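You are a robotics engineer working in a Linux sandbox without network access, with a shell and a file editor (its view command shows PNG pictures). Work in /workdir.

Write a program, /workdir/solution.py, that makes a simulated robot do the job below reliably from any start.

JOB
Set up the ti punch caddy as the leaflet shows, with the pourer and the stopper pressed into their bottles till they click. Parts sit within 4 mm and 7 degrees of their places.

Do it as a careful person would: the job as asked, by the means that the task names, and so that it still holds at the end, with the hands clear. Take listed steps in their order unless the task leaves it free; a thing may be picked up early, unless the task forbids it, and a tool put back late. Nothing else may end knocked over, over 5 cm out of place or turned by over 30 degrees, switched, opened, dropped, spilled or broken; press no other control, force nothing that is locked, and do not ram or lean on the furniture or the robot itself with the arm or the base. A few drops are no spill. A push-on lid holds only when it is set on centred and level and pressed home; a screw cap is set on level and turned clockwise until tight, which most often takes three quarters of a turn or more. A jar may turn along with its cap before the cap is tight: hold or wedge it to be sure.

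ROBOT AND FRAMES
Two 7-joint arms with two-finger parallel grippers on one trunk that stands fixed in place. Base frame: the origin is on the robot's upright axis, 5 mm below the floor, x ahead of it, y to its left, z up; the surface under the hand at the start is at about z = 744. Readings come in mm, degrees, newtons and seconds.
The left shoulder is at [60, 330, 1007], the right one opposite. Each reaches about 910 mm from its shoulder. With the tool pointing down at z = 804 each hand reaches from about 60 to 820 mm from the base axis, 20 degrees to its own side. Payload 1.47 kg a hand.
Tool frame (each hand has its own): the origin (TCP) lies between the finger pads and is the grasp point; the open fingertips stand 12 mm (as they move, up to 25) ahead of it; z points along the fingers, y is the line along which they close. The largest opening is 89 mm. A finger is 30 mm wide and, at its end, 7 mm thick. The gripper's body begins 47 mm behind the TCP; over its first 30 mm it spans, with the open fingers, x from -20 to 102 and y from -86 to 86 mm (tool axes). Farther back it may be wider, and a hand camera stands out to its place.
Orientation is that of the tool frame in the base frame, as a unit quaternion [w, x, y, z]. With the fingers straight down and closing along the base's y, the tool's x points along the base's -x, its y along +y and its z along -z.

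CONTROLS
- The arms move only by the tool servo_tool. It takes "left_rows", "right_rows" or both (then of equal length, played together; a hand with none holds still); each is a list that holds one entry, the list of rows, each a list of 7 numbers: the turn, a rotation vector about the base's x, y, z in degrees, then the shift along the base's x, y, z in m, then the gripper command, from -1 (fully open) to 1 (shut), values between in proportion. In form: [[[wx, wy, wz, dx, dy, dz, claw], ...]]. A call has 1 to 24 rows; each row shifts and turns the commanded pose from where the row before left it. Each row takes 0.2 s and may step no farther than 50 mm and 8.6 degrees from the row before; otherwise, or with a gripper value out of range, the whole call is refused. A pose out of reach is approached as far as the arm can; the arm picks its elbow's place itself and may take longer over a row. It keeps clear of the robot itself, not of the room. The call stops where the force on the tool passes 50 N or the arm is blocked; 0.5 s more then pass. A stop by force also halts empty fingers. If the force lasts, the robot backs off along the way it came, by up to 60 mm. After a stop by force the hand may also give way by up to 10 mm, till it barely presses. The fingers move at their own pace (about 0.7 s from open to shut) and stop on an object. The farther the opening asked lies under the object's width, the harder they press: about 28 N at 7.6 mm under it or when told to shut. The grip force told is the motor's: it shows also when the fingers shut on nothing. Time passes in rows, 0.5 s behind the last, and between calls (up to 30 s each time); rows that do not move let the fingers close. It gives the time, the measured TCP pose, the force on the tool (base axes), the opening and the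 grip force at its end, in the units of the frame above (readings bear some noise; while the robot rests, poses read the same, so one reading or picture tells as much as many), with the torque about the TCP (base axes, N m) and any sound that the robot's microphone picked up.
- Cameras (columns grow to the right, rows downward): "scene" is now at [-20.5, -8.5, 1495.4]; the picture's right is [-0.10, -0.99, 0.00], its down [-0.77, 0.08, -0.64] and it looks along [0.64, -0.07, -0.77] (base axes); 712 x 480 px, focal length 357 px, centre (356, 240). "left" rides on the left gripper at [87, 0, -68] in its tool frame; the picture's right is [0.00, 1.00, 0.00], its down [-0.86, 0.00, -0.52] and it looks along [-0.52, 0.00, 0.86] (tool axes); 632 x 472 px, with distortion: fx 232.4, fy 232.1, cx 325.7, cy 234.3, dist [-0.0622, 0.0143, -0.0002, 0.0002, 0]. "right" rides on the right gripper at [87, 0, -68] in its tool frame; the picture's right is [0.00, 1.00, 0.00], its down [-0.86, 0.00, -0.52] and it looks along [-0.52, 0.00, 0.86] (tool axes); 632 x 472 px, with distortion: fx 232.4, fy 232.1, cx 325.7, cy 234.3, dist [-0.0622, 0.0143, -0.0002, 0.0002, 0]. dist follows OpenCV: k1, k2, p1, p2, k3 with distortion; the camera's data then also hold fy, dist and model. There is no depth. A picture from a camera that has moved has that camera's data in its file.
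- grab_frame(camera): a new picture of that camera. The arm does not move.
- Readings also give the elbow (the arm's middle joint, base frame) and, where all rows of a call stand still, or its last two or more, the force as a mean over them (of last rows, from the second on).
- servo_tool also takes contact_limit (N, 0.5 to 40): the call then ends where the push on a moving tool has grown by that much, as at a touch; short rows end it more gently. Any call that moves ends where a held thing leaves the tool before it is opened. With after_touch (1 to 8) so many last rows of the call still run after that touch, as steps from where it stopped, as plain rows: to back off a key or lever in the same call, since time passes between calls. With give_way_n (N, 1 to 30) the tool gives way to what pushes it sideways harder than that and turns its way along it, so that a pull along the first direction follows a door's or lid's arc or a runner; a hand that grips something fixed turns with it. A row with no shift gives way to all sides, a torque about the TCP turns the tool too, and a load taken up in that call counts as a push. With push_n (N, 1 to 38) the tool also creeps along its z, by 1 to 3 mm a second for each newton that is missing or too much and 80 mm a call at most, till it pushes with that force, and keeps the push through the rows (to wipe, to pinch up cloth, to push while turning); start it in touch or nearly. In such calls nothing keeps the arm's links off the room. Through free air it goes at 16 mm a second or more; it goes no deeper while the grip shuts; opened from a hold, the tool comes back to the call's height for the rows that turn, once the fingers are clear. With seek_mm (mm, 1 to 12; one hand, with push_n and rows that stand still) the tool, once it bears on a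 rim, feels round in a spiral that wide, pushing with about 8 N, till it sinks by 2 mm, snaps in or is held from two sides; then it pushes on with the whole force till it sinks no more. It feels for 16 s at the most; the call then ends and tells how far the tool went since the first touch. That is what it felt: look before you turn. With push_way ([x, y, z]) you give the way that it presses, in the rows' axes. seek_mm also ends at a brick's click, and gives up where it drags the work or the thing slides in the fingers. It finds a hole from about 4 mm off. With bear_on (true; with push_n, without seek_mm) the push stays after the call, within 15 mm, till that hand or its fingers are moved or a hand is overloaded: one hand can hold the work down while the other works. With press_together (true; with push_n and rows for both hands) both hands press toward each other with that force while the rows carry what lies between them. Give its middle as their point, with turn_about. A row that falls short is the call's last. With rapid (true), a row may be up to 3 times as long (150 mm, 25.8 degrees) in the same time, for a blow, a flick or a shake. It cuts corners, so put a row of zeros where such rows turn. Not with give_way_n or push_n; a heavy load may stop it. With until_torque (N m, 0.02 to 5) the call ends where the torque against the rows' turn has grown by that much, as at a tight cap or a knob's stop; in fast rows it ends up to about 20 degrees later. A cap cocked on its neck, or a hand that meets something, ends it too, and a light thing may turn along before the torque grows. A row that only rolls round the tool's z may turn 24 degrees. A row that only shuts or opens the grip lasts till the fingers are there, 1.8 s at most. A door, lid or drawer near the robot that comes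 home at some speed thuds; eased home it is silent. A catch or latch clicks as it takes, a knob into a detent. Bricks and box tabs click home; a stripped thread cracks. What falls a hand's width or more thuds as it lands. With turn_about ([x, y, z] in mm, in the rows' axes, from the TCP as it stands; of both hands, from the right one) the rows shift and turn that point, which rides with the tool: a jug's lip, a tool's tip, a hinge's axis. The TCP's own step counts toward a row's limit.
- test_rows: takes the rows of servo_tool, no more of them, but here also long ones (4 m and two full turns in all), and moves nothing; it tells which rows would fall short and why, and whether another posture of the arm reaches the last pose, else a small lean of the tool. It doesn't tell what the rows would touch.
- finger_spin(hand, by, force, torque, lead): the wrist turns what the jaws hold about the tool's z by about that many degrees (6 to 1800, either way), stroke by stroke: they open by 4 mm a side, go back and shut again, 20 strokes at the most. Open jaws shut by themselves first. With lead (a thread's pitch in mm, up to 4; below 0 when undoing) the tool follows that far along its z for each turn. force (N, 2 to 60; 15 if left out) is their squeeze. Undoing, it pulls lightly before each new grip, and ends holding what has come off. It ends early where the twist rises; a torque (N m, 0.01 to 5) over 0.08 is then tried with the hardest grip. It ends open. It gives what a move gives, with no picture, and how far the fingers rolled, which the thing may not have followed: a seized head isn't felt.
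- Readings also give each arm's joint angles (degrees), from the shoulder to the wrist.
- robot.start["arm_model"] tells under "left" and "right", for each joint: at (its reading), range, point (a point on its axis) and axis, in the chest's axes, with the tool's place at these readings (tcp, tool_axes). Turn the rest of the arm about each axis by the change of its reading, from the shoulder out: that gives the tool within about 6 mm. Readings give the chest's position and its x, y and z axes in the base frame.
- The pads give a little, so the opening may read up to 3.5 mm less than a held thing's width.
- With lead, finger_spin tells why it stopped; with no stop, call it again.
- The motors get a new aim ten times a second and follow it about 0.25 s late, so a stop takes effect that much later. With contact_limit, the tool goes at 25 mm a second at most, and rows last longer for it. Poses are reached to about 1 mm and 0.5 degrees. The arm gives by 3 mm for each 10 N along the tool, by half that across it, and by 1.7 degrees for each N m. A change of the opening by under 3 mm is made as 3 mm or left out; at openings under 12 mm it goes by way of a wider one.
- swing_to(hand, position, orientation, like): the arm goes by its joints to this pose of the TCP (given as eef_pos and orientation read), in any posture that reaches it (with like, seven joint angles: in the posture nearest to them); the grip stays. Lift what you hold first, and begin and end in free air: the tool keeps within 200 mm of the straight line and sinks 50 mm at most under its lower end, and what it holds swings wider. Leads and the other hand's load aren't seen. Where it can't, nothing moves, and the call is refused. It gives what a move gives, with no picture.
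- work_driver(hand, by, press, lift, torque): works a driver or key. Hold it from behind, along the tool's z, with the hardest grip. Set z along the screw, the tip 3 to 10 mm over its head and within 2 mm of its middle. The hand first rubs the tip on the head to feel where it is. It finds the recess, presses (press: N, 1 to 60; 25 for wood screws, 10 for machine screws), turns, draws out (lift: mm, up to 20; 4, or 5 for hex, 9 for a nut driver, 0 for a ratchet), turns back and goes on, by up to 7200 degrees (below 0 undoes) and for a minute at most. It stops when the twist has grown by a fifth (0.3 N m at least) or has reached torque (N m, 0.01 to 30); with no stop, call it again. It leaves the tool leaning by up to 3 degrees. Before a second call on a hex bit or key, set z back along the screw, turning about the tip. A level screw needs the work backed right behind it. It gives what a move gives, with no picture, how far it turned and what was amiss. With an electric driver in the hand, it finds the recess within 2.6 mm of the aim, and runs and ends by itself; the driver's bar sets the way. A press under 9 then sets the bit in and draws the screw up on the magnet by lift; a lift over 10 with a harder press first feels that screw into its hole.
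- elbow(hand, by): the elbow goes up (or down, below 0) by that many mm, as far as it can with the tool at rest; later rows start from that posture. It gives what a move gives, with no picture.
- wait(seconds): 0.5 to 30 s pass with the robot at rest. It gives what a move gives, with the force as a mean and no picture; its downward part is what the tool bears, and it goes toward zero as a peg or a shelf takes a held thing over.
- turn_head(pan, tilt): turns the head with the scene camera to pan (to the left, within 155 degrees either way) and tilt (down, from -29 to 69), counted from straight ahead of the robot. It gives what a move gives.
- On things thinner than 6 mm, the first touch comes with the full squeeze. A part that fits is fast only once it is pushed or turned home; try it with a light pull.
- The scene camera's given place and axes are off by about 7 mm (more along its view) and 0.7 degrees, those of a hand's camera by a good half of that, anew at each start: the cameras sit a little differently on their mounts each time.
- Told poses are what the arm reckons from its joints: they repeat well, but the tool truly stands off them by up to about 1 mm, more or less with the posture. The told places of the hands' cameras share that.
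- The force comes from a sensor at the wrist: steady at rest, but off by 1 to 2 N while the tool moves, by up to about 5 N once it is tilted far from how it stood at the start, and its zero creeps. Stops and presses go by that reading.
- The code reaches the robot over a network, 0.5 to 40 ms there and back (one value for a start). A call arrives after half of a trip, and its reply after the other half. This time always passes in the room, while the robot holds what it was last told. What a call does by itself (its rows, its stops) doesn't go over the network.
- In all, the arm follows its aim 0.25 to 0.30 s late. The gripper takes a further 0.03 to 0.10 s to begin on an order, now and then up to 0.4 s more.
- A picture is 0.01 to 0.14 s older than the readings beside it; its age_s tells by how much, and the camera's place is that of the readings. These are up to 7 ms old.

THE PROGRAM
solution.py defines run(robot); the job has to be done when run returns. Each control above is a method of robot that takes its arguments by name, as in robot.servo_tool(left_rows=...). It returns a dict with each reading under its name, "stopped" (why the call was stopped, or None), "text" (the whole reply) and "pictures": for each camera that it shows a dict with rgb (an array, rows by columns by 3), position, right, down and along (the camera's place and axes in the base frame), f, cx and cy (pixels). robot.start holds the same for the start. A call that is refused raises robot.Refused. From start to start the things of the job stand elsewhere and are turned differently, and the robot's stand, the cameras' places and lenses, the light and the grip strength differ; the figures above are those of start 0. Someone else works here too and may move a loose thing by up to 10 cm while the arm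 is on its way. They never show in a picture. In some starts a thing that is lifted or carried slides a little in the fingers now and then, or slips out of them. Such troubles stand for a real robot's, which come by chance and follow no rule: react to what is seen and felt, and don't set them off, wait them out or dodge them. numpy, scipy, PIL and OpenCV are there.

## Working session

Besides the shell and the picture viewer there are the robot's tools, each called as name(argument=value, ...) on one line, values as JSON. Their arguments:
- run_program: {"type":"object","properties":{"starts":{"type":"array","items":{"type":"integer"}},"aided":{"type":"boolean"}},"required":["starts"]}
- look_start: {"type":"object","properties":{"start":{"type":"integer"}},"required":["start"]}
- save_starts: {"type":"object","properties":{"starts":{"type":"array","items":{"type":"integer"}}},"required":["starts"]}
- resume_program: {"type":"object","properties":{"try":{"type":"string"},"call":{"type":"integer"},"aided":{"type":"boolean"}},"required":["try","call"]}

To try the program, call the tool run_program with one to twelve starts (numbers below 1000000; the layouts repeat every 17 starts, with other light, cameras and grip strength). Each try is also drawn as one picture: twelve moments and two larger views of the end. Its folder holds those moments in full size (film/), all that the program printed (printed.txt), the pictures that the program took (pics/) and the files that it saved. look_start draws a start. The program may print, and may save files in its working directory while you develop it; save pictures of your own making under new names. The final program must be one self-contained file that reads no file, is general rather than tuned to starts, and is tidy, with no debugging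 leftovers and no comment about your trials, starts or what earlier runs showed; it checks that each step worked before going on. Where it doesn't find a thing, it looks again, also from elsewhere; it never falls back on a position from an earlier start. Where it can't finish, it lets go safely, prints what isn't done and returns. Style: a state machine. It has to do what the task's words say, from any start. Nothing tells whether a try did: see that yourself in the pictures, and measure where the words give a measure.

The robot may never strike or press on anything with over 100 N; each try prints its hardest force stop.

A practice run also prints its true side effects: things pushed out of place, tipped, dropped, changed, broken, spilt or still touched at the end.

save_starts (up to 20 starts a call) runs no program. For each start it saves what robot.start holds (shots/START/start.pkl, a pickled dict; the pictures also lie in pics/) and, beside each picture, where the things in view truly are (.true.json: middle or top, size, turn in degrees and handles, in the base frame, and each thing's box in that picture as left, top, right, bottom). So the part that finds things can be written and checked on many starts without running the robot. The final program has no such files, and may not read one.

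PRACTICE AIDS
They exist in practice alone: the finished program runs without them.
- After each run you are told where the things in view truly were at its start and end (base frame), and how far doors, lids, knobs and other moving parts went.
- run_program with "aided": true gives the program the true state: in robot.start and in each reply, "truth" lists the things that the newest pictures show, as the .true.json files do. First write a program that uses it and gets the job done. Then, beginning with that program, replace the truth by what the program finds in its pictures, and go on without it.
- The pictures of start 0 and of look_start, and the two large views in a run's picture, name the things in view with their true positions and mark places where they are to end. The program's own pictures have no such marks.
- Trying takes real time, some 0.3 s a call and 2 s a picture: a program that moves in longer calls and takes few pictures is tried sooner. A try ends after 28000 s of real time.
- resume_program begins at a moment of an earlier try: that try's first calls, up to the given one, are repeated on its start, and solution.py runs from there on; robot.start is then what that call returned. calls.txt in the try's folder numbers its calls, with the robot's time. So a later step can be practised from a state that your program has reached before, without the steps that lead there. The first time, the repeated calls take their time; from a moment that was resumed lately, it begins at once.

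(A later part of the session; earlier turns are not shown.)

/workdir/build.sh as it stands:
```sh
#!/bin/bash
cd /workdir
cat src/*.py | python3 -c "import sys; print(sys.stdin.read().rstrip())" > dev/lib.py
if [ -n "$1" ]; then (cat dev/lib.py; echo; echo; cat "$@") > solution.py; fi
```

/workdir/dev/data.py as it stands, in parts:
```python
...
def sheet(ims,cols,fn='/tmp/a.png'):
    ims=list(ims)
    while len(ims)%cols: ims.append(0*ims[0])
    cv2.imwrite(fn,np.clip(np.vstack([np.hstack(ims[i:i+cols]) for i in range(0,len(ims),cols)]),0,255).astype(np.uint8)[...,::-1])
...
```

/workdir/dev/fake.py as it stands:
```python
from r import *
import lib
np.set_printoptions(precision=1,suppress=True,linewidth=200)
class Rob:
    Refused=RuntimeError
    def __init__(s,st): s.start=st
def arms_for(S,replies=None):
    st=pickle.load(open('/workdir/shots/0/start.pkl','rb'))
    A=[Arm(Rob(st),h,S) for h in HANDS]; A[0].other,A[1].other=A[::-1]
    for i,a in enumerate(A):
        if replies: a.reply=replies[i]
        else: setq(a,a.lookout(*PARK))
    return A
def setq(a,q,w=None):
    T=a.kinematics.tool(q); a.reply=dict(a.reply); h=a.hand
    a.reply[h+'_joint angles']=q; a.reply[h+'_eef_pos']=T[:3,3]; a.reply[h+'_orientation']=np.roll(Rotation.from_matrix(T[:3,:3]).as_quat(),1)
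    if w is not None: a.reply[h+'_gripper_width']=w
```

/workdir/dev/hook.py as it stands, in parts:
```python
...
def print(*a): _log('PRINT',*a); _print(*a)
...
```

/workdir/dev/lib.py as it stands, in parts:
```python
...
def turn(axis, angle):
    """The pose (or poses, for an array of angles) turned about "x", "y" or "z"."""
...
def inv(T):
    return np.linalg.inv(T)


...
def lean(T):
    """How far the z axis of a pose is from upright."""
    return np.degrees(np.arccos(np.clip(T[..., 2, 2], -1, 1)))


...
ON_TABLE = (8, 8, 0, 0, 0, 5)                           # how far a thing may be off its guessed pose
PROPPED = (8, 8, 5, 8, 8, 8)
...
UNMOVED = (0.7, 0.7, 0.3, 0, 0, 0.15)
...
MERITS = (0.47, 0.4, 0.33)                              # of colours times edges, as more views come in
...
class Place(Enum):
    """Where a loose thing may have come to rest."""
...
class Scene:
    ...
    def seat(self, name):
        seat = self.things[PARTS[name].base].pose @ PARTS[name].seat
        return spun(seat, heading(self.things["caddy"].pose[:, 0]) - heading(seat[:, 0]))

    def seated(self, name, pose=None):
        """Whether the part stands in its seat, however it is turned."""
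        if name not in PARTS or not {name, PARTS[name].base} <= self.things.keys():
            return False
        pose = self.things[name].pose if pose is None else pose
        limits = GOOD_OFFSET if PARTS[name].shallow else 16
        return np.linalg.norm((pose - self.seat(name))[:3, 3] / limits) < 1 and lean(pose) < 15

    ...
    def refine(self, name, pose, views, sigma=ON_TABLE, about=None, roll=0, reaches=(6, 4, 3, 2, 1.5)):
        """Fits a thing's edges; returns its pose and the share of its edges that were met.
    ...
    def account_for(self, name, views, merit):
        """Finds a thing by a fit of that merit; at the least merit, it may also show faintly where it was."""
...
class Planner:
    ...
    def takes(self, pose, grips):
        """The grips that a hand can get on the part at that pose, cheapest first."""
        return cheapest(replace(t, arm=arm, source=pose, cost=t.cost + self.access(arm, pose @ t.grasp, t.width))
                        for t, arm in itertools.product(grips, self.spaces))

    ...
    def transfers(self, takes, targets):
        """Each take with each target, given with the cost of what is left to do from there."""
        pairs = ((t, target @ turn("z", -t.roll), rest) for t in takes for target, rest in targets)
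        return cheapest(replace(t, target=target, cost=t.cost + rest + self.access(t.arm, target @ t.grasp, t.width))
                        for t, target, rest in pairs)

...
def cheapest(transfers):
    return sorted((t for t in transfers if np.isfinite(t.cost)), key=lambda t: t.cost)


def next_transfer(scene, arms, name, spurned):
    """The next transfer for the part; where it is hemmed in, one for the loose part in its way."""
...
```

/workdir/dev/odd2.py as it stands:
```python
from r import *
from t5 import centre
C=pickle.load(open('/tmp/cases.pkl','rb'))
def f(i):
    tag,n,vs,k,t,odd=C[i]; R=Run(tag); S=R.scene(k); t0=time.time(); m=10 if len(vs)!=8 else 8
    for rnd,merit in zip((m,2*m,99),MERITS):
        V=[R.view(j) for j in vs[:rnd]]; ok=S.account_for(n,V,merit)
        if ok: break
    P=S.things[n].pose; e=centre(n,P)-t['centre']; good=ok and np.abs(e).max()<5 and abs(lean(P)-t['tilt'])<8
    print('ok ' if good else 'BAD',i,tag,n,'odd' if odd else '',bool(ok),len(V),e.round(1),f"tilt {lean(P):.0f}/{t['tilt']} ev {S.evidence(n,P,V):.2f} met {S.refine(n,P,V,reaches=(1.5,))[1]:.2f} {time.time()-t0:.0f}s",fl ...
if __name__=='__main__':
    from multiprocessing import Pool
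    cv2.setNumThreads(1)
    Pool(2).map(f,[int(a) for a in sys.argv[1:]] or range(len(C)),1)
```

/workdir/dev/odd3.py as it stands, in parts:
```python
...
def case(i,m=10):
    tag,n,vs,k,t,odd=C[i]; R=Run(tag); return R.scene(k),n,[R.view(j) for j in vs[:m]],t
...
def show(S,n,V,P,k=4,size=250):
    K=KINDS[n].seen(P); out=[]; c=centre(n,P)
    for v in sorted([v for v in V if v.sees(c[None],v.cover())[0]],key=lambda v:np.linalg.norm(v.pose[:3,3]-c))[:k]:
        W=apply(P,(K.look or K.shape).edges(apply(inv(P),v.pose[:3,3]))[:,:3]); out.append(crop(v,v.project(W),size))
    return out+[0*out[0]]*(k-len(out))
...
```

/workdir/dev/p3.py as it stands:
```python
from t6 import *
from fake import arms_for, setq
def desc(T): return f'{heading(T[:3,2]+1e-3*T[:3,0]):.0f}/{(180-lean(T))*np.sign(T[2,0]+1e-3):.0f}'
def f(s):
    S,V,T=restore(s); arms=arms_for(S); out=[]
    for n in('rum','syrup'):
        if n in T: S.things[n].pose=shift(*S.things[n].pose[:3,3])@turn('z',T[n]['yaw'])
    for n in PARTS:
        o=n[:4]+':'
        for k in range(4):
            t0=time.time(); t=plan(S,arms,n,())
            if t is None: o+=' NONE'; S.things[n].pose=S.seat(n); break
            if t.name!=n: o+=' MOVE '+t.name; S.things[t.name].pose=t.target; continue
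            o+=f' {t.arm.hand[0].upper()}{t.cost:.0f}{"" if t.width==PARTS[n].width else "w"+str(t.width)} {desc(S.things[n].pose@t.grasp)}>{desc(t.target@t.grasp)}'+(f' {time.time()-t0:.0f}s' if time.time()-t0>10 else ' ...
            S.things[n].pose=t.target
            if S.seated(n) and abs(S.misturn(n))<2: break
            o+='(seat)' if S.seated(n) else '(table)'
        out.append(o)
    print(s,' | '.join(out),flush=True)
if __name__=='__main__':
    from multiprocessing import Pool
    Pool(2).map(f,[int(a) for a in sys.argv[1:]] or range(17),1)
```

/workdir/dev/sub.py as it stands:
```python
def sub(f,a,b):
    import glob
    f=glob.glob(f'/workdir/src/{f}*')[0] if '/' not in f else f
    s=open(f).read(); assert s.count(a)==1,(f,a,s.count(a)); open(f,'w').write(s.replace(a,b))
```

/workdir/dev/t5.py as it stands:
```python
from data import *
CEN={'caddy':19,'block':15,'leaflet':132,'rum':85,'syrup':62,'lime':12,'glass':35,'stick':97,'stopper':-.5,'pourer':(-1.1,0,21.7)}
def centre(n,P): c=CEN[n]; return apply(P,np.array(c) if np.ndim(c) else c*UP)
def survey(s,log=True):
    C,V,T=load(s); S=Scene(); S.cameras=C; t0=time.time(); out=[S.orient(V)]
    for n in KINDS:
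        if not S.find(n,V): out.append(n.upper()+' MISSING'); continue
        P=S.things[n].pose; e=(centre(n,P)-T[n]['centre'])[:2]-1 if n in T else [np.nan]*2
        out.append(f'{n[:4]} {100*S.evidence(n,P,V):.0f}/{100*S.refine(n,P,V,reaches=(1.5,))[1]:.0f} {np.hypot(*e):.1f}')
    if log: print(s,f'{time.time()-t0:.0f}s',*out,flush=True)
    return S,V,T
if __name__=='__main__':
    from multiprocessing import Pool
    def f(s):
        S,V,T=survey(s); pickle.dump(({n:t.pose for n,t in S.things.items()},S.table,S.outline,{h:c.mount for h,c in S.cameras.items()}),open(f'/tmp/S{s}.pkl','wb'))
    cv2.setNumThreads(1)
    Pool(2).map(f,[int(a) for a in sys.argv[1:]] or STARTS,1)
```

```bash
sleep 420; tail -n +49 /tmp/odd2.txt; pgrep -f odd2.py
```

```text
BAD 49 047_start4 glass odd False 28 [-21.1  30.1  50.5] tilt 0/53 ev 0.29 met 0.19 330s
BAD 39 047_start12 pourer odd False 28 [ -2.  -17.3  52.4] tilt 88/50 ev 0.21 met 0.17 462s
ok  50 047_start5 rum  True 10 [0.3 2.  0.4] tilt 90/91 ev 0.91 met 0.67 9s
ok  51 047_start5 pourer  True 10 [ 0.9 -0.3 -2.7] tilt 90/89 ev 0.74 met 0.78 26s
ok  52 047_start5 pourer  True 10 [ 1.   0.6 -0.7] tilt 90/90 ev 0.85 met 0.70 25s
ok  53 047_start5 syrup  True 10 [ 0.3  1.6 -0.5] tilt 0/0 ev 0.77 met 0.83 7s
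ok  55 047_start6 rum  True 10 [ 0.4 -2.5  1.1] tilt 90/91 ev 0.75 met 0.57 7s
ok  56 047_start6 pourer  True 10 [ 0.5  0.4 -2. ] tilt 90/90 ev 0.81 met 0.78 25s
ok  54 047_start5 syrup odd True 10 [ 0.1 -0.7 -1.9] tilt 112/113 ev 0.62 met 0.43 34s
ok  57 047_start6 syrup  True 10 [ 0.8  0.3 -1.8] tilt 0/0 ev 0.67 met 0.84 9s
ok  58 047_start6 stopper odd True 10 [ 0.7  0.2 -2.1] tilt 43/45 ev 0.88 met 0.91 13s
ok  60 047_start7 pourer  True 10 [ 1.8  0.1 -0.1] tilt 90/89 ev 0.81 met 0.77 25s
ok  59 047_start7 rum odd True 10 [2.7 1.6 0.4] tilt 67/66 ev 0.79 met 0.38 34s
ok  61 047_start7 syrup odd True 10 [-4.7  2.   4.3] tilt 121/122 ev 0.51 met 0.42 35s
```

```bash
cd /workdir && export OMP_NUM_THREADS=1 OPENBLAS_NUM_THREADS=1 && PYTHONPATH=dev python - <<'E'
from sub import sub
sub('50','''            sigma, trust = (PROPPED, 0.8) if place is Place.PROPPED else (ON_TABLE, 1)''','''            sigma, roll, trust = (PROPPED, 15, 0.8) if place is Place.PROPPED else (ON_TABLE, 0, 1)''')
sub('50','''                            pose, met = self.refine(name, pivot @ turn("z", angle) @ inv(pivot) @ guess, views, sigma)
''','''                            start = pivot @ turn("z", angle) @ inv(pivot) @ guess
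                            pose, met = self.refine(name, start, views, sigma, roll=roll)
''')
E
./build.sh; cd dev && (python odd2.py 39 > /tmp/o39.txt &) ; cat > /tmp/c35.py <<'E'
from odd3 import *
ims=[]
for i in [j for j,c in enumerate(C) if c[1]=='lime' and c[5]]:
    S,n,V,t=case(i); seat=S.seat(n)
    Q,m=S.refine(n,seat,V,(4,4,2,1,1,0)); print(i,(t['centre']-centre(n,seat)).round(1),'old',round(S.refine(n,S.things[n].pose,V,UNMOVED)[1],2),S.seated(n),'seat fit',round(m,2),(Q-seat)[:3,3].round(1), S.seated(n,Q))
    if i==35: ims=show(S,n,V,seat,4)
sheet(ims,4)
E
PYTHONPATH=. python /tmp/c35.py; sleep 60; cat /tmp/o39.txt
```

```text
Traceback (most recent call last):
  File "/tmp/c35.py", line 1, in <module>
    from odd3 import *
  File "/workdir/dev/odd3.py", line 1, in <module>
    from r import *
  File "/workdir/dev/r.py", line 1, in <module>
    from data import *
  File "/workdir/dev/data.py", line 1, in <module>
    from lib import *
  File "/workdir/dev/lib.py", line 16, in <module>
    import cv2
ModuleNotFoundError: No module named 'cv2'
```

```bash
cd /workdir/dev && export OMP_NUM_THREADS=1 OPENBLAS_NUM_THREADS=1 && cp /tmp/c35.py . && python c35.py;  cat /tmp/o39.txt
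```

```text
6 [-1.4  1.2  2.2] old 0.17 False seat fit 0.99 [-0.2  3.3  3.5] False
13 [0.9 3.  0.6] old 0.92 True seat fit 0.99 [0.9 2.4 0.9] True
15 [-1.  -1.3  0.3] old 0.53 False seat fit 0.96 [ 0.6 -1.1  2.3] False
18 [1.3 2.1 3.4] old 0.21 False seat fit 0.92 [3.9 3.4 2.4] False
19 [ 1.3 -0.  -0.2] old 0.19 False seat fit 0.99 [1.7 0.2 0.1] True
21 [-0.5  0.5  1.7] old 0.41 False seat fit 0.99 [-0.7  2.1  2.1] False
23 [-0.7 -0.3  0.6] old 0.32 False seat fit 1.0 [ 1.1  0.1 -0.4] True
29 [-2.2  0.5  1.2] old 0.88 False seat fit 0.84 [-1.1  2.1  2.8] False
35 [-20.2   1.    6.3] old 0.06 False seat fit 0.96 [-18.8   1.2   4.7] False
48 [-2.6 -0.7  1.7] old 0.05 False seat fit 0.95 [-2.1 -0.3  0.3] True
```

View /tmp/a.png

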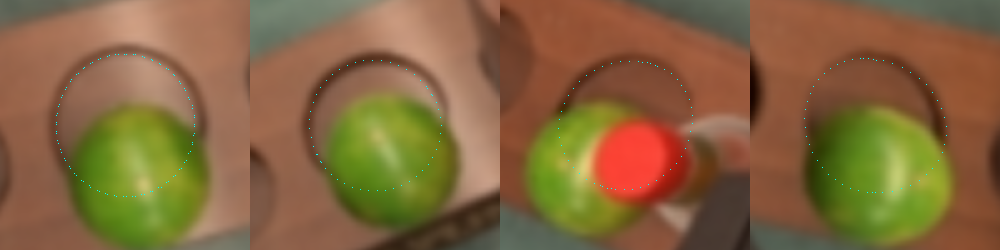

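```bash
cd /workdir && export OMP_NUM_THREADS=1 OPENBLAS_NUM_THREADS=1 && PYTHONPATH=dev:$PYTHONPATH python - <<'E'
from sub import sub
sub('50','''        there = (self.refine(name, self.things[name].pose, views, UNMOVED)[1] < 0.55
                 and self.refine(name, self.seat(name), views, (4, 4, 2, 1, 1, 0))[1] > 0.55)
        if there:
            self.things[name].pose = self.seat(name)
''','''        seat = self.seat(name)
        pose, met = self.refine(name, seat, views, (4, 4, 2, 1, 1, 0))
        there = (met > 0.55 and np.linalg.norm((pose - seat)[:3, 3]) < 8
                 and self.refine(name, self.things[name].pose, views, UNMOVED)[1] < 0.55)
        if there:
            self.things[name].pose = seat
''')
E
./build.sh; cd dev; cat /tmp/o39.txt; python odd2.py 35 6 13 15 18 4 29; timeout 520 python sv.py 036 041 045 046 2>&1 | tail -50
```

```text
ok  6 033_start116 lime odd True 8 [ 1.4 -1.2 -2.2] tilt 0/7 ev 0.98 met 0.68 2s
ok  13 036_start50 lime odd True 10 [-1.6 -1.3 -0.6] tilt 0/0 ev 0.99 met 0.96 1s
ok  35 047_start11 lime odd True 10 [ 1.4  0.4 -3.2] tilt 0/0 ev 0.99 met 0.95 5s
ok  15 041_start101 lime odd True 10 [ 1.   1.3 -0.3] tilt 0/0 ev 0.99 met 0.76 2s
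ok  4 033_start102 pourer odd True 8 [-0.1  1.1  0.2] tilt 0/0 ev 0.41 met 0.79 1s
ok  18 041_start377 lime odd True 10 [-1.3 -2.1 -3.4] tilt 0/7 ev 0.93 met 0.89 2s
ok  29 043_start384 lime odd True 10 [1.  1.5 1.9] tilt 0/0 ev 1.00 met 0.82 4s
102 27s True cad 74/97 lea 93/95 blo 97/97 rum 81/89 syr 80/79 lim 100/100 sto 84/83 pou 83/86 sti 95/87 gla 80/78
103 43s True cad 76/98 lea 95/87 blo 98/100 rum 81/87 SYRUP MISSING lim 98/98 sto 76/87 pou 80/76 sti 93/88 gla 81/81
106 26s True cad 76/98 lea 92/96 blo 98/100 rum 76/90 syr 82/82 lim 100/100 sto 76/86 pou 86/84 sti 91/89 gla 74/76
116 27s True cad 75/97 lea 95/91 blo 99/100 rum 75/89 syr 70/84 lim 99/99 sto 93/83 pou 87/83 sti 94/88 gla 79/81
201 26s True cad 76/98 lea 94/94 blo 99/100 rum 74/85 syr 72/78 lim 99/100 sto 91/78 pou 86/81 sti 93/85 gla 78/76
t50 27s True cad 72/96 lea 92/76 blo 98/100 rum 79/87 syr 72/76 lim 98/100 sto 79/86 pou 78/81 sti 94/86 gla 82/80
101 27s True cad 72/96 lea 89/82 blo 98/100 rum 80/84 syr 72/78 lim 97/99 sto 87/86 pou 80/75 sti 93/88 gla 84/81
349 25s True cad 78/98 lea 94/96 blo 99/100 rum 81/88 syr 70/84 lim 99/100 sto 79/88 pou 87/73 sti 94/90 gla 80/78
350 29s True cad 74/98 lea 94/91 blo 97/100 rum 80/94 syr 75/82 lim 99/100 sto 83/91 pou 82/87 sti 94/86 gla 78/79
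374 25s True cad 75/99 lea 95/95 blo 97/99 rum 78/92 syr 70/81 lim 99/100 sto 87/85 pou 82/89 sti 94/86 gla 77/80
377 30s True cad 77/97 lea 92/93 blo 98/100 rum 84/94 syr 71/87 lim 99/98 sto 84/85 pou 84/79 sti 89/89 gla 83/75
t67 27s True cad 73/97 lea 92/94 blo 99/100 rum 77/90 syr 76/84 lim 100/100 sto 81/87 pou 87/75 sti 91/87 gla 80/73
510 29s True cad 72/97 lea 91/92 blo 93/97 rum 78/87 syr 79/80 lim 99/100 sto 83/86 pou 85/81 sti 92/84 gla 80/80
514 26s True cad 76/98 lea 96/95 blo 98/100 rum 76/91 syr 79/86 lim 100/100 sto 81/89 pou 85/83 sti 92/91 gla 77/88
517 29s True cad 75/97 lea 97/92 blo 99/98 rum 79/92 syr 73/82 lim 97/98 sto 86/84 pou 85/75 sti 92/82 gla 75/88
518 25s True cad 75/98 lea 94/94 blo 95/100 rum 82/89 syr 75/80 lim 98/99 sto 84/84 pou 85/79 sti 92/89 gla 77/89
519 27s True cad 75/97 lea 95/88 blo 99/100 rum 82/89 syr 75/79 lim 100/100 sto 83/89 pou 85/79 sti 93/91 gla 81/84
520 28s True cad 75/98 lea 96/89 blo 97/100 rum 77/81 syr 74/78 lim 99/99 sto 79/82 pou 82/84 sti 94/78 gla 75/77
521 27s True cad 75/98 lea 96/91 blo 98/99 rum 79/91 syr 79/87 lim 100/100 sto 87/83 pou 87/76 sti 94/89 gla 76/79
522 26s True cad 76/98 lea 92/92 blo 99/100 rum 82/90 syr 80/78 lim 99/100 sto 81/89 pou 82/82 sti 95/85 gla 69/83
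518 26s True cad 75/97 lea 94/93 blo 96/99 rum 81/90 syr 74/82 lim 98/99 sto 84/85 pou 85/79 sti 92/88 gla 78/87
523 26s True cad 74/98 lea 96/90 blo 98/99 rum 70/90 syr 71/76 lim 100/97 sto 84/87 pou 81/78 sti 95/88 gla 73/77
524 27s True cad 73/98 lea 95/93 blo 98/100 rum 73/90 syr 67/83 lim 99/98 sto 91/83 pou 86/81 sti 95/89 gla 72/73
525 26s True cad 78/97 lea 94/96 blo 99/100 rum 82/92 syr 76/78 lim 100/100 sto 96/84 pou 86/77 sti 95/84 gla 83/81
526 28s True cad 68/97 lea 93/82 blo 98/100 rum 79/92 syr 74/77 lim 97/100 sto 89/87 pou 80/76 sti 95/86 gla 85/85
527 29s True cad 74/97 lea 93/91 blo 97/97 rum 81/89 syr 80/80 lim 99/100 sto 86/81 pou 85/86 sti 94/84 gla 80/76
528 25s True cad 76/96 lea 90/98 blo 99/100 rum 73/95 syr 79/85 lim 100/100 sto 86/89 pou 82/86 sti 89/82 gla 77/85
529 26s True cad 78/97 lea 92/89 blo 99/100 rum 82/89 syr 81/83 lim 100/100 sto 83/84 pou 81/66 sti 93/88 gla 82/83
530 27s True cad 77/98 lea 92/90 blo 97/100 rum 83/92 syr 70/88 lim 100/97 sto 80/84 pou 84/85 sti 89/89 gla 78/82
531 26s True cad 76/98 lea 95/95 blo 98/100 rum 75/90 syr 82/84 lim 100/100 sto 80/88 pou 85/81 sti 92/88 gla 76/81
```

```bash
cd /workdir/dev; export OMP_NUM_THREADS=1 OPENBLAS_NUM_THREADS=1; cat /tmp/o39.txt; cat p9.py | head -60; cat ../src/60_plan.py
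```

```text
from p8 import *
from fake import arms_for, setq
from p3 import desc
from types import SimpleNamespace as NS
def synth(i):
    rg=np.random.default_rng(i); S=base(i%17)
    if rg.random()<.5:
        S.outline=(S.outline*(1,-1))[::-1]
        for n,t in S.things.items():
            h=heading(t.pose[:,0]); t.pose=t.pose.copy(); t.pose[1,3]*=-1
            if n not in PARTS: t.pose=spun(t.pose,180-2*h)
    mid=lambda n:apply(S.things[n].pose,KINDS[n].shape.cloud)[:,:2]
    cen={n:(mid(n).max(0)+mid(n).min(0))/2 for n in PARTS}; old={n:S.things.pop(n) for n in PARTS}
    spots=rg.permutation(list(cen.values())); xmax=spots[:,0].max()
    for n,spot in sorted(zip(PARTS,spots),key=lambda a:a[0]!='stick'):
        need=2 if rg.random()<.3 and n in('stick','pourer','stopper') else 20
        for k in range(999):
            p=spot+rg.normal(size=2)*(15+k/2)
            P=shift(*p,0)@turn('z',rg.uniform(0,360))@shift(*-cen[n],0)@old[n].pose
            c=apply(P,KINDS[n].shape.cloud)[:,:2]
            if p[0]<=xmax and S.room(c,n).min()>need and S.inset(c).min()>30 and not S.ledge(c).any(): break
        S.things[n]=Thing(KINDS[n],P)
    return S
def play(S,upto=None,verbose=False):
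    arms=arms_for(S); out=[]; bad=False; moves=0
    for n in PARTS:
        if n==upto: return arms
        o=n[:4]+':'
        for k in range(6):
            t=(n=='rum' and not S.seated(n) and k<3 and fetching(S,arms,())) or next_transfer(S,arms,n,())
            if t is None:
                o+=' NONE'+(f'(turn {S.misturn(n):.0f})' if S.seated(n) else ''); bad=True; S.things[n].pose=S.seat(n); break
            moves+=1
            if t.name!=n: o+=' MOVE '+t.name; S.things[t.name].pose=t.target; continue
            o+=f' {t.arm.hand[0].upper()}{t.cost:.0f}'
            S.things[n].pose=t.target
            if S.seated(n) and abs(S.misturn(n))<2: break
            o+='s' if S.seated(n) else 't'
        else: o+=' LOOP'; bad=True
        try:
            V=[NS(pose=shift(z=200)@S.things[n].pose)]
            for k in range(SIGHTS[n][-1]):
                a,q=viewpoint(S,arms,arms[0],n,V); V.append(NS(pose=a.kinematics.tool(q)@S.cameras[a.hand].mount))
            if PARTS[n].cap: pressing(S,arms,n)
        except Trouble as e: o+=f' [{e}]'; bad=True
        out.append(o)
    return bad,moves,' | '.join(out)
def f(i):
    t0=time.time(); bad,moves,o=play(synth(i))
    print('BAD' if bad else 'ok ',i,f'L{i%17} {moves} moves {time.time()-t0:.0f}s',o,flush=True)
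if __name__=='__main__':
    from multiprocessing import Pool
    a=[int(x) for x in sys.argv[1:]]
    Pool(2).map(f,range(-a[0],a[1]) if a[0]<=0 else a,1)
# ---------------------------------------------------------------- planning

HIGH = 1110         # the height from which the hands look over the table
PARK = (420, 380, 0, 35)
STANDOFF = 55       # the hand comes and goes this far along its fingers
HOVER = 27          # a carried part starts and ends this far above what it rests in
SAG = 18            # by which it may slide down in the fingers on its way
PLAY = 8            # by which the jaws should open wider than what they take
LEEWAY = 3          # how much of its margins a hand may give up where a part cannot be had otherwise
ROLLS = (-18, 18, -26, 26, -34, 34)         # by which the jaws may lean around a lying part, if they must
LINK_SOLIDS = {2: np.array([cylinder(55, (-200, 0)), box((0, 105), (-80, 80), (-55, 55))]),
               4: np.array([cylinder(48, (-340, -120)), box((-45, 45), (-75, 75), (-120, 45))]),
               5: np.array([box((-116, 44), (-50, 50), (-53, 72))])}
HAND_MARGINS = np.array([1.8] * 4 + [5] * 9)


def lowest(frame, solids):
    """How far down each solid, fixed in the frame, reaches."""
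    up = np.abs(frame[2, :3])
    return apply(frame, solids[:, :3])[:, 2] - solids[:, 3:6] @ up + solids[:, 6] * (up[0] + up[1] - np.hypot(*up[:2]))


def clearance(frame, solids, cloud, table):
    """How far each solid stays from the cloud and the table (up to 45 mm)."""
    centre, half = solids[:, :3], solids[:, 3:6]
    local = (cloud - frame[:3, 3]) @ frame[:3, :3]
    near = ((local > (centre - half).min(0) - 45) & (local < (centre + half).max(0) + 45)).all(1)
    return np.minimum(gap(solids, local[near]).min(0, initial=45), lowest(frame, solids) - table)


def backed(T, distance=STANDOFF):
    return T @ shift(z=-distance)


def spun(pose, angle):
    """The pose turned about the upright through its origin."""
    return nudged(pose, np.r_[0, 0, 0, 0, 0, angle])


def righting(part, pose, target):
    """Poses that turn a part about the middle of its seat, till it stands like the target."""
    way, pivot = difference(pose, target) * (0, 0, 0, 1, 1, 1), shift(z=part.depth / 2)
    return [nudged(pose @ pivot, step) @ inv(pivot)
            for step in line(0 * way, way, 3 + int(np.linalg.norm(way) / 5))]


@dataclass
class Transfer:
    """One way to take a part and set it down elsewhere."""
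    cost: float
    name: str
    grasp: np.ndarray               # the tool's pose in the part's frame
    width: float
    roll: float = 0                 # by which the part is rolled on its way, to be laid down with level jaws
    arm: "Arm" = None
    source: np.ndarray = None
    target: np.ndarray = None
    sequels: tuple = ()             # transfers that could take the part on from a resting place
    posture: np.ndarray = None      # from which the hand goes in

    @property
    def blind(self):
        """Whether it takes a bottle by the belly, where the camera is too near to measure it."""
        return bool(PARTS[self.name].belly) and self.width == PARTS[self.name].belly[0]


class Space:
    """The free room around the things, for one arm."""

    def __init__(self, scene, arm, without=(), leeway=0):
        self.arm, self.kin, self.table, self.leeway = arm, arm.kinematics, scene.table, leeway
        self.cloud = np.vstack([thing.cloud for thing in scene.others(*without)] + [arm.other.parked_cloud])

    def hand_room(self, T, width):
        return (clearance(T, gripper(width), self.cloud, self.table + self.leeway) - HAND_MARGINS).min() + self.leeway

    def opening(self, T, width):
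        """How wide the jaws may open around a part."""
        return width + next((play for play, room in ((2 * PLAY, 0.5), (1.5 * PLAY, 0.5), (PLAY, -1))
                             if self.hand_room(shift(z=2) @ T, width + play) > room), PLAY - LEEWAY)

    def arm_room(self, q):
        F = self.kin.frames(q)
        links = [clearance(F[k], solids, self.cloud, self.table - 8).min() for k, solids in LINK_SOLIDS.items()]
        return min(min(links) - 12, F[4, 0, 3] - 150)

    def room(self, q, width, load=None):
        """The room left at a posture; load is the carried shape and its pose in the tool frame."""
        T = self.kin.tool(q)
        rooms = [self.hand_room(T, width), self.arm_room(q)]
        for sag in (0, SAG) if load else ():
            pose = shift(z=-sag) @ T @ load[1]
            rooms.append(clearance(pose, load[0].solids, self.cloud, self.table - sag).min())
        return min(rooms)

    def posture(self, poses, near=None):
        """A free posture at the first pose from which the tool can go on through the others."""
        Q, awkward = self.kin.postures(poses[min(1, len(poses) - 1)])
        if near is not None:
            awkward = awkward + np.abs(Q - near).max(1) / 100
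        for q in Q[np.argsort(awkward)[:40:8]]:
            chain = [q]
            for T in poses:
                q = self.kin.settle(q, T)
                if q is None or np.abs(q - chain[-1]).max() > 45 or self.arm_room(q) < 0:
                    break
                chain.append(q)
            else:
                return chain[1]
        return None

    def passable(self, a, b, width, load, need, most_lean):
        """Whether a swing by the joints from a to b is short, straight and free enough."""
        if np.abs(b - a).max() > 100:
            return False
        ends = self.kin.tool(np.array([a, b]))[:, :3, 3]
        count = 3 + int(np.linalg.norm(ends[1] - ends[0]) / 15 + np.abs(b - a).max() / 6)
        Q = line(a, b, count)
        T, straight = self.kin.tool(Q), line(*ends, count)
        stray, sag = (140, 45) if ends[:, 2].min() > HIGH - 30 else (60, 25)
        if np.abs(T[:, :3, 3] - straight).max() > stray or T[:, 2, 3].min() < ends[:, 2].min() - sag:
            return False
        if load and lean(T @ load[1]).max() > most_lean:
            return False
        return all(self.room(q, width, load) >= need(p) for q, p in zip(Q, T[:, :3, 3]))

    def route(self, start, goal, width, load=None, margin=None):
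        """Postures to swing through from start to goal, as low as keeps the margin; or None."""
        ends = self.kin.tool(np.array([start, goal]))
        rooms = np.array([self.room(q, width, load) for q in (start, goal)])
        most_lean = lean(ends @ load[1]).max() + 10 if load else 180
        margin = margin or (16 if load else 30)
        if rooms[1] < -1:
            return None

        def need(position):
            away = np.linalg.norm(ends[:, :3, 3] - position, axis=1)
            return min(margin, (rooms - 3 + 0.15 * np.maximum(away - 40, 0)).min())

        low, high = np.sort(ends[:, 2, 3])
        heights = [low] + [high + rise for rise in (0, 40, 90, 150, 220, 300, 380)]
        for height, pull in itertools.product(heights, (0, 0.6, 1.3)):
            legs = [self.rise(q, height, pull) for q in (start, goal)]
            middle = None not in legs and self.cross(legs[0][-1], legs[1][-1], load, most_lean < 25)
            if not middle:
                continue
            stops, path = legs[0][1:] + middle + legs[1][-2::-1], [start]
            while stops:
                reach = next((k for k in reversed(range(len(stops)))
                              if self.passable(path[-1], stops[k], width, load, need, most_lean)), None)
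                if reach is None:
                    break
                path, stops = path + [stops[reach]], stops[reach + 1:]
            else:
                return path[1:]
        return None

    def way_to(self, goal, load=None):
        """The roomiest route from where the arm is; an empty hand may go by way of where it parks."""
        arm = self.arm
        for margin, stops in itertools.product((None, 9, 2), [[goal]] if load else [[goal], [arm.parked, goal]]):
            legs = [self.route(a, b, arm.width, load, margin) for a, b in zip((arm.joints, *stops), stops)]
            if all(legs):
                return sum(legs, [])
        raise Trouble(f"the {arm.hand} arm has no free way")

    def visitable(self, posture, width):
        """Whether the arm has a way from where it parks to the posture, and back."""
        return all(self.route(*ends, width, margin=10) for ends in itertools.permutations((self.arm.parked, posture)))

    def rise(self, q, height, pull):
        """Postures that take the tool up to a height, drawing it toward the shoulder by `pull`."""
        T, chain = self.kin.tool(q), [q]
        way = UP + pull * unit((self.kin.shoulder - T[:3, 3]) * (1, 1, 0))
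        climb = max(height - T[2, 3], 0)
        for distance in np.linspace(0, climb, int(climb / 80 + 1.95))[1:]:
            chain.append(self.kin.settle(chain[-1], shift(*way * distance) @ T))
            if chain[-1] is None:
                return None
        return chain

    def cross(self, a, b, load, upright):
        """Postures from a to b that keep the TCP on a straight line, and a load upright if asked."""
        ends, chain = self.kin.tool(np.array([a, b]))[:, :3, 3], []
        count = 3 + int(np.abs(b - a).max() / 30)
        for q, position in list(zip(line(a, b, count), line(*ends, count)))[1:-1]:
            T = self.kin.tool(q)
            axis = (T @ load[1])[:3, 2] if upright else UP
            tilt = unit(np.cross(axis, UP)) * np.degrees(np.arccos(np.clip(axis[2], -1, 1)))
            fixed = self.kin.settle(q, nudged(T, np.r_[position - T[:3, 3], tilt]))
            chain.append(q if fixed is None else fixed)
        return chain + [b]


class Planner:
    """Finds the next transfer that brings a part to its seat, or nearer to it."""

    def __init__(self, scene, arms, name, spurned=(), without=(), leeway=0):
        self.scene, self.name, self.part, self.spurned = scene, name, PARTS[name], spurned
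        self.pose, self.kind = scene.things[name].pose, KINDS[name]
        self.spaces = {arm: Space(scene, arm, [name, *without], leeway) for arm in arms}
        self.known = {}

    def holds(self, pose):
        """Each way to hold the part as it rests at that pose."""
        local = pose[0, :3] if abs(pose[2, 2]) > 0.8 else -pose[2, :3]
        spins = turn("z", heading(local) + np.arange(0, 360, 15))
        part, seated = self.part, self.scene.seated(self.name, pose)
        width, holds = part.belly if part.belly and lean(pose) > 45 else (part.width, part.holds)
        for tilt, height, from_tip, from_side in part.twists if part.twists and seated else holds:
            for side in (1, -1) if tilt else (1,):
                grasps = (spins @ shift(z=height) @ pointing(0, side * tilt)
                          @ shift(side * (15 - from_side), 0, from_tip - fingertip(width)))
                for grasp, (_, roll, rise) in zip(grasps, (pose @ grasps)[:, 2, :3]):
                    if rise < 0.1 and abs(roll) < 0.3 and self.fits(grasp, width):
                        yield Transfer(1.5 * (1 + rise) + 10 * abs(roll), self.name, grasp, width)

    def pinches(self, rolls):
        """Each way to pinch a part that lies, with these rolls, or that stands on its head."""
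        pads = (8, 0), (6, 8), (6, -8), (3.5, 0), (4, 11.5), (4, -11.5), (2.5, 12.5), (1.5, 0)
        on_head = lean(self.pose) > 150
        for (height, width, skew), flip, tilt, (from_tip, aside) in itertools.product(
                self.part.pinches * int(lean(self.pose) > 30), (0, 180), (*range(-30, 46, 15), 54, 58, 62), pads):
            for azimuth in {heading(self.pose[:, 0 if on_head else 2]) + flip + side * skew for side in (1, -1)}:
                grasp = (inv(self.pose) @ shift(*apply(self.pose, height * UP)) @ pointing(azimuth, tilt)
                         @ shift(aside, 0, from_tip - fingertip(width)))
                if not (on_head and skew) and self.fits(grasp, width):
                    for roll in range(0, 360, 15) if on_head else rolls:
                        cost = 3 - from_tip / 4 + (abs(aside) + abs(roll) * (not on_head)) / 12 + bool(skew % 90)
                        yield Transfer(cost, self.name, turn("z", roll) @ grasp, width, roll)

    def fits(self, grasp, width):
        return (clearance(grasp, gripper(width + PLAY), self.kind.shape.cloud, -FAR) > HAND_MARGINS).all()

    def access(self, arm, T, width):
        """The cost of having that hand at T; infinite where it cannot be."""
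        key = arm, width, (T[:3] * (40, 40, 40, 1) + 0.37).astype(int).tobytes()
            space, self.known[key] = self.spaces[arm], np.inf
            near = np.linalg.norm(backed(T, 247)[:3, 3] - arm.kinematics.shoulder) < 730
            if near and space.hand_room(T, width + PLAY) > 0:
                cramped = max(8 - space.hand_room(shift(z=8) @ T, width + 2 * PLAY), 0) / 4
                Q, awkward = arm.kinematics.postures(T)
                free = (awkward[k] for k in np.argsort(awkward)[:40:8] if space.arm_room(Q[k]) > 0)
                self.known[key] = next(free, np.inf) + cramped

    def takes(self, pose, grips):
        """The grips that a hand can get on the part at that pose, cheapest first."""
        return cheapest(replace(t, arm=arm, source=pose, cost=t.cost + self.access(arm, pose @ t.grasp, t.width))
                        for t, arm in itertools.product(grips, self.spaces))

    def first_takes(self, grips):
        takes = self.takes(self.pose, grips)
        for take, T in itertools.product(takes, self.spurned):
            take.cost += 2 * (np.abs(difference(T, self.pose @ take.grasp)).max() < 12)
        return cheapest(takes)

    def transfers(self, takes, targets):
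        """Each take with each target, given with the cost of what is left to do from there."""
        pairs = ((t, target @ turn("z", -t.roll), rest) for t in takes for target, rest in targets)
        return cheapest(replace(t, target=target, cost=t.cost + rest + self.access(t.arm, target @ t.grasp, t.width))
                        for t, target, rest in pairs)

    def layings(self):
        """Ways to move the part on the table, the surest first: takes, and the places that suit them.

        It is set down the way it usually rests. Failing that, a fallen part stays fallen, and one
        that stands on its head is let go aslant, so that it topples onto its side.
        """
        usual = max(self.kind.rests_like(self.kind.rests[0]), key=lambda rest: dot(rest[2, :3], self.pose[2, :3]))
        rests = [usual] + [self.kind.rests[-1]] * (self.kind.seen(self.pose) is self.kind.fallen)
        rests += [turn("y", 25) @ usual] * int(lean(self.pose) > 150)
        for rolls, rest in itertools.product(((0,), ROLLS), map(self.kind.resting, rests)):
            takes = self.first_takes(
                t for t in (*self.holds(self.pose), *self.pinches(rolls))
                if (lowest(rest @ turn("z", -t.roll) @ t.grasp, gripper(t.width + PLAY)) > HAND_MARGINS).all())
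            if takes:
                yield takes, self.resting_places(rest)

    def resting_places(self, rest):
        """Poses on bare stretches of the table where the part can wait for another grip."""
        spots = grid(((400, 760), (-400, 400)), 20)
        room = np.minimum(self.scene.room(spots, self.name), self.scene.inset(spots) - 30)
        room -= np.linalg.norm(apply(rest, self.kind.shape.cloud)[:, :2], axis=1).max()
        merit = np.minimum(room, 70) - 0.12 * np.linalg.norm(spots - (520, 0), axis=1)
        places = []
        while len(places) < 8 * 24 and (room > 15).any():
            spot = spots[np.where(room > 15, merit, -np.inf).argmax()]
            room[np.linalg.norm(spots - spot, axis=1) < 130] = 0
            places += list(shift(*spot, self.scene.table) @ turn("z", np.arange(0, 360, 15)) @ rest)
        return places

    def detours(self, takes, stops, goals):
        """Transfers to those of the stops from which a second transfer reaches a goal."""
        holds, found = list(self.holds(stops[0])) if stops else [], []
        seconds = [self.transfers(self.takes(stop, holds)[:60], goals) for stop in stops]
        for sequels in sorted(filter(None, seconds), key=lambda ranked: ranked[0].cost):
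            rest = sequels[0].cost + 3
            if len(found) < 40 or takes[0].cost + rest < found[0].cost:
                firsts = self.transfers(takes[:60], [(sequels[0].source, rest)])[:3]
                found = cheapest(found + [replace(first, sequels=sequels[:20:5]) for first in firsts])
        return found

    def proven(self, transfer):
        """Whether the arm has a way through the whole transfer."""
        space, grasp, width = self.spaces[transfer.arm], transfer.grasp, transfer.width
        take, leave = transfer.source @ grasp, transfer.target @ grasp
        if any(space.hand_room(backed(T, d), width + PLAY) < 0 for T in (take, leave) for d in (18, 36, STANDOFF)):
            return False
        if self.scene.seated(self.name):
            turning = [pose @ grasp for pose in righting(self.part, self.pose, transfer.target)]
            transfer.posture = space.posture([backed(take), *turning, backed(leave)])
            return (transfer.posture is not None and all(space.hand_room(T, width + 5) > 0 for T in turning)
                    and space.visitable(transfer.posture, width + 2 * PLAY))
        lifted, above = (self.scene.hover(self.name, pose) @ grasp for pose in (transfer.source, transfer.target))
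        transfer.posture = space.posture([backed(take), take, lifted])
        start = None if transfer.posture is None else space.kin.settle(transfer.posture, lifted)
        goal, load = space.posture([above, leave, backed(leave)], start), (self.kind.shape, inv(grasp))
        return (all(q is not None and space.room(q, width) > 0 for q in (start, goal))
                and space.room(start, width, load) > -3
                and space.route(start, goal, width, load) is not None
                and space.visitable(transfer.posture, width + 2 * PLAY)
                and (not transfer.sequels or any(map(self.proven, transfer.sequels))))

    def first_proven(self, ranked):
        return next(filter(self.proven, ranked[:15] + ranked[15::1 + len(ranked) // 25]), None)

    def toward_seat(self):
        seat, period = self.scene.seat(self.name), self.part.period or 15
        seated = self.scene.seated(self.name)
        worst = max(abs(self.scene.misturn(self.name)) - 20, 0) if seated else 180
        offs = {angle: abs(wrap(angle, period)) for angle in range(0, 360, 18 if period % 15 else 15)}
        goals = [(spun(seat, angle), off and 2 + off / 30) for angle, off in offs.items() if off <= worst]
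        direct = self.transfers(self.first_takes(self.holds(self.pose)), goals)
        best = self.first_proven([t for t in direct if t.cost < 9 or seated])
        if best or seated:
            return best
        return first(self.first_proven(cheapest(direct + self.detours(takes, places, goals)))
                     for takes, places in self.layings()) or self.first_proven(direct)

    def aside(self):
        """A transfer that takes the part out of another's way."""
        for takes, places in self.layings():
            far = [(T, 0) for T in places if np.linalg.norm((T - self.pose)[:2, 3]) > 120]
            if transfer := self.first_proven(self.transfers(takes[:30], far)):
                return transfer
        return None


def first(results):
    return next(filter(None, results), None)


def cheapest(transfers):
    return sorted((t for t in transfers if np.isfinite(t.cost)), key=lambda t: t.cost)


def next_transfer(scene, arms, name, spurned):
    """The next transfer for the part; where it is hemmed in, one for the loose part in its way."""
    transfer = Planner(scene, arms, name, spurned).toward_seat()
    for other in PARTS:
        apart = np.linalg.norm(scene.things[other].cloud.mean(0) - scene.things[name].cloud.mean(0))
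        if transfer is None and 0 < apart < 300 and not scene.seated(other):
            if Planner(scene, arms, name, without=[other]).toward_seat():
                transfer = Planner(scene, arms, other, spurned).aside()
    return transfer or Planner(scene, arms, name, spurned, leeway=LEEWAY).toward_seat()


def fetching(scene, arms, spurned):
    """A transfer that brings forward a part which would be cut off by those that are set before it."""
    future = copy(scene)
    for before, name in itertools.pairwise(PARTS):
        future.things = {**future.things, before: Thing(KINDS[before], future.seat(before))}
        if not scene.seated(name) and not Planner(future, arms, name).toward_seat():
            transfer = Planner(scene, arms, name, spurned).aside()
            if transfer:
                return transfer
    return None


def viewpoint(scene, arms, busy, name, views):
    """An arm and a posture from which a seated part shows from a new side."""
    pose, options = scene.things[name].pose, []
    height, distance, elevation, bearings, _ = SIGHTS[name]
    middle = apply(pose, height * UP)
    for bearing, (scale, steeper), arm, swerve, tilt in itertools.product(
            AROUND, ((1, 0), (1.5, 0), (1.8, 18)), arms, range(-75, 76, 25), range(0, 81, 20)):
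        way = apply(turn("z", heading(pose[:, 0]) + bearing) @ turn("y", -elevation - steeper), (1, 0, 0))
        eye = middle + scale * distance * way
        T = pointing(heading(eye - arm.kinematics.shoulder) + swerve, tilt)
        camera = T @ scene.cameras[arm.hand].mount
        T[:3, 3] = eye - camera[:3, 3]
        x, y, z = -way @ camera[:3, :3]
        if abs(x) < 0.7 * z and -0.5 * z < y < 0.05 * z:
            Q, awkward = arm.kinematics.postures(T)
            known = max(dot(way, unit(view.pose[:3, 3] - middle)) for view in views)
            cost = ((awkward + np.abs(Q - arm.joints).max(1) / 60).min(initial=np.inf) + 2 * (arm is not busy)
                    + 200 * max(known - 0.75, 0) ** 2 + np.abs(wrap(np.subtract(bearings, bearing))).min() / 8
                    + 10 * scale)
            options.append((cost, arm, T, eye))
    spaces = {arm: Space(scene, arm) for arm in arms}
    screens = {arm: cKDTree(Space(scene, arm, [name, PARTS[name].base]).cloud) for arm in arms}
    for _, arm, T, eye in sorted(options, key=lambda option: option[0]):
        space = spaces[arm]
        if (screens[arm].query(line(middle, eye, 20))[0].min() > 18
                and min(space.hand_room(T, width) for width in (0, arm.width)) > 14):
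            posture = space.posture([T], arm.joints)
            if posture is not None and space.visitable(posture, arm.width):
                return arm, posture
    raise Trouble(f"no camera gets a view of the {name}")


def pressing(scene, arms, name):
    """How to press a plug with the fingertips: arm, posture, the tool's pose at the touch, opening."""
    part, pose, options = PARTS[name], scene.things[name].pose, []
    cloud = KINDS[name].shape.cloud
    spout = apply(pose, cloud[cloud[:, 2] > part.cap + 3])
    opening = 12 if len(spout) else 0
    for arm, azimuth, tilt in itertools.product(arms, range(0, 360, 15), (0, 15, 30, 45, 60, 75)):
        T = (shift(*apply(pose, part.cap * UP)) @ pointing(heading(pose[:, 0]) + azimuth, tilt)
             @ shift(12 * bool(tilt), 0, -fingertip(opening)))
        if all(clearance(backed(T, d), gripper(opening), spout, -FAR).min() > 1.5 for d in (0, 15, 30)):
            lever = np.linalg.norm((T[:3, 3] - arm.kinematics.shoulder)[:2])
            options.append((arm.kinematics.postures(T)[1].min(initial=np.inf) + tilt / 15 + lever / 25, arm, T))
    for _, arm, T in sorted(options, key=lambda option: option[0]):
        space = Space(scene, arm, [name, part.base])
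        if all(space.hand_room(backed(T, d), opening) > 4 for d in (0, 30, 60)):
            posture = space.posture([backed(T, 60), T])
            if posture is not None and Space(scene, arm).visitable(posture, opening):
                return arm, posture, T, opening
    raise Trouble(f"no hand can press the {name}")
```

```bash
cd /workdir; export OMP_NUM_THREADS=1 OPENBLAS_NUM_THREADS=1; PYTHONPATH=dev:$PYTHONPATH python - <<'E'
from sub import sub
sub('60','''                firsts = self.transfers(takes[:60], [(sequels[0].source, rest)])[:3]
                found = cheapest(found + [replace(first, sequels=sequels[:20:5]) for first in firsts])''','''                openers = self.transfers(takes[:60], [(sequels[0].source, rest)])[:3]
                found = cheapest(found + [replace(t, sequels=sequels[:20:5]) for t in openers])''')
E
./build.sh; cd dev; cat drop2.py hook.py; cat > odd7.py <<'E'
from odd3 import *
from fake import arms_for
from p3 import desc
def f(i):
    S,n,V,t=case(i); t0=time.time(); ok=S.account_for(n,V,MERITS[0]); P=S.things[n].pose
    o=f'{i} {n} {ok} {(centre(n,P)-t["centre"]).round()} {lean(P):.0f}/{t["tilt"]} {time.time()-t0:.0f}s'
    if ok:
        tr=next_transfer(S,arms_for(S),n,())
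        o+=f' | {tr and (tr.name,tr.arm.hand,round(tr.cost,1),tr.width,tr.roll,S.seated(tr.name,tr.target))} {time.time()-t0:.0f}s'
    print(o,flush=True)
if __name__=='__main__':
    from multiprocessing import Pool
    cv2.setNumThreads(1)
    Pool(2).map(f,[int(a) for a in sys.argv[1:]],1)
E
timeout 570 python odd7.py 39 54 58 59 61 8
```

```text
# practice scenario: open the jaws somewhere on the way, to exercise the recovery
_DROP=dict.fromkeys(PARTS,1)
_travel=Arm.travel
def _t(s,posture,opening=None,held=None):
    if held and _DROP.get(held):
        _DROP[held]-=1; rg=np.random.default_rng()
        load=(KINDS[held].shape,inv(s.pose)@s.scene.things[held].pose)
        Q=[s.joints]+Space(s.scene,s,[held]).way_to(posture,load)
        d=np.cumsum([0]+[np.abs(b-a).max() for a,b in zip(Q,Q[1:])]); u=rg.uniform(0.02,1)*d[-1]
        for k in range(1,len(Q)):
            if d[k]<u: s.assume(Q[k])
            else: s.assume(Q[k-1]+(Q[k]-Q[k-1])*(u-d[k-1])/(d[k]-d[k-1])); break
        P=s.scene.things[held].pose=s.pose@load[1]; s.jaws(s.width+12); s.robot.wait(seconds=0.5)
        s.move(shift(z=50)@s.pose)
        raise Trouble(f'practice {held} {P[:3,3].round()} {lean(P):.0f}')
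    return _travel(s,posture,opening,held)
Arm.travel=_t
MOST_TROUBLES=24
# ---- dev hooks
import pickle as _pk, time as _tm, traceback as _tb
np.set_printoptions(precision=1,suppress=True,linewidth=200)
_NAMES={'rum':'small rum bottle','syrup':'small syrup bottle','pourer':'rum pourer','stopper':'syrup stopper','lime':'serving lime','glass':'small punch glass','stick':'forked swizzle stick','caddy':'punch caddy','block':'drying block','leaflet':'leaflet'}
_CEN={'caddy':19,'block':15,'leaflet':132,'rum':85,'syrup':62.5,'lime':12,'glass':35,'stick':97,'stopper':-.5,'pourer':(-1.1,0,21.7)}
_LOG=[];_VIEWS=[];_FITS=[];_ST={'n':0,'t':0,'truth':{}}
_print=print
def _log(*a): _LOG.append(f"[{_ST['n']} {_ST['t']:.0f}s] "+' '.join(str(x) for x in a))
def print(*a): _log('PRINT',*a); _print(*a)
class _R:
    def __init__(s,r): s.r=r; s.start=r.start; s.Refused=r.Refused
    def __getattr__(s,k):
        def f(**a):
            _ST['n']+=1
            try: o=getattr(s.r,k)(**a)
            except s.Refused as e: _log('REFUSED',e,np.array(a.get('like')),np.array(a.get('position'))); raise
            _ST['t']=o.get('time',_ST['t'])
            if k=='grab_frame':
                _ST['truth']={t['name']:t for t in o.get('truth') or []}; _ST['pic']=o['pictures'][a['camera']]; return o
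            if k=='test_rows': _log('   test',o['text'][:150].replace('\n',' ')); return o
            if k=='wait' and 'heard' not in o: return o
            h=a.get('hand') or ('left' if 'left_rows' in a else 'right')
            d=np.sum(a[h+'_rows'][0],0)[3:6]*1000 if k=='servo_tool' else np.abs(np.subtract(a['like'],o[h+'_joint angles'])).max().round() if k=='swing_to' else ''
            _log('   ',k[:5],h[0],d,{x:y for x,y in a.items() if x in('contact_limit','seek_mm')} or '','p',o[h+'_eef_pos'],'f',o[h+'_ft_force'],'w',o[h+'_gripper_width'],'g',round(o[h+'_gripper_force']),o['stopped'] or '',*(f'{x}={o[x]}' for x in o if x=='heard' or 'went' in x))
            return o
        return f
def _wrap(c,n,post=None,pre=None):
    g=getattr(c,n)
    def f(s,*a,**k):
        if pre: pre(s,*a,**k)
        o=g(s,*a,**k)
        if post: post(s,o,*a,**k)
        return o
    setattr(c,n,f)
def _look(s,v):
    v.index=len(_VIEWS); v.truth=_ST['truth']; p=dict(_ST['pic']); p['rgb']=None
    _VIEWS.append((s.hand,p,s.reading('eef_pos'),s.width,v.truth,_ST['n']))
_wrap(Arm,'look',_look)
def _err(n,P,T):
    t=T.get(_NAMES[n]); c=_CEN[n]
    if not t: return ''
    return f"TRUE-err {apply(P,np.array(c) if np.ndim(c) else c*UP)-t['centre']} yaw {wrap(heading(P[:,0])-t['yaw']):.0f} tilt {lean(P):.0f}/{t['tilt']}"
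def _ref(s,o,name,pose,views,*a,**k):
    _log('  fit',len(_FITS),name,[v.index for v in views][-3:],'d',difference(pose,o[0]),f'met {o[1]:.2f} ev {s.evidence(name,o[0],views):.2f}',_err(name,o[0],views[-1].truth))
    _FITS.append((name,pose,[v.index for v in views],a,k,o,{n:t.pose for n,t in s.things.items()}))
_wrap(Scene,'refine',_ref)
_wrap(Scene,'find',lambda s,o,n,*a,**k:_log('  find',n,o,k))
_wrap(Scene,'read_label',lambda s,o,n,v:KINDS[n].label and _log('  label',n,o,f'misturn {s.misturn(n):.1f}',_err(n,s.things[n].pose,v[-1].truth)))
def _desc(T): return f'{heading(T[:3,2]+1e-3*T[:3,0]):.0f}/{(180-lean(T))*np.sign(T[2,0]+1e-3):.0f}'
for _s in State:
    if _s is not State.DONE: _wrap(Job,_s.name.lower(),pre=lambda s,_s=_s:_log(_s.name,s.name))
_wrap(Job,'plan',lambda s,o:s.transfer and _log('  plan',s.transfer.name,s.transfer.arm.hand,f'cost {s.transfer.cost:.1f} w {s.transfer.width}',_desc(s.thing.pose@s.transfer.grasp),'>',_desc(s.transfer.target@s.transfer.grasp),s.thing.pose[:3,3],s.transfer.target[:3,3]))
def run(robot):
    job=Job(_R(robot)); t0=_tm.process_time()
    try: job.run()
    except Exception: print(_tb.format_exc())
    print(f"time {_ST['t']:.0f} calls {_ST['n']} pics {len(_VIEWS)} cpu {_tm.process_time()-t0:.0f}")
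    open('log.txt','w').write('\n'.join(_LOG)+'\n')
    _pk.dump((_VIEWS,_FITS,{h:c.mount for h,c in job.scene.cameras.items()},job.scene.table,job.scene.outline,{n:t.pose for n,t in job.scene.things.items()},[a.reply for a in job.arms]),open('log.pkl','wb'))
54 syrup True [ 0. -1. -2.] 112/113 45s | ('syrup', 'left', np.float64(7.0), 42, 0, np.False_) 63s
58 stopper True [ 1.  0. -2.] 43/45 18s | ('stopper', 'right', np.float64(0.1), 23.6, 0, np.True_) 19s
39 pourer False [ -2. -17.  52.] 88/50 102s
59 rum True [3. 2. 0.] 67/66 45s | ('rum', 'left', np.float64(1.1), 52, 0, np.True_) 45s
61 syrup True [-5.  2.  4.] 121/122 38s | ('syrup', 'left', np.float64(10.2), 42, 0, np.False_) 43s
8 rum False [-103.   94.  144.] 71/83 38s
```

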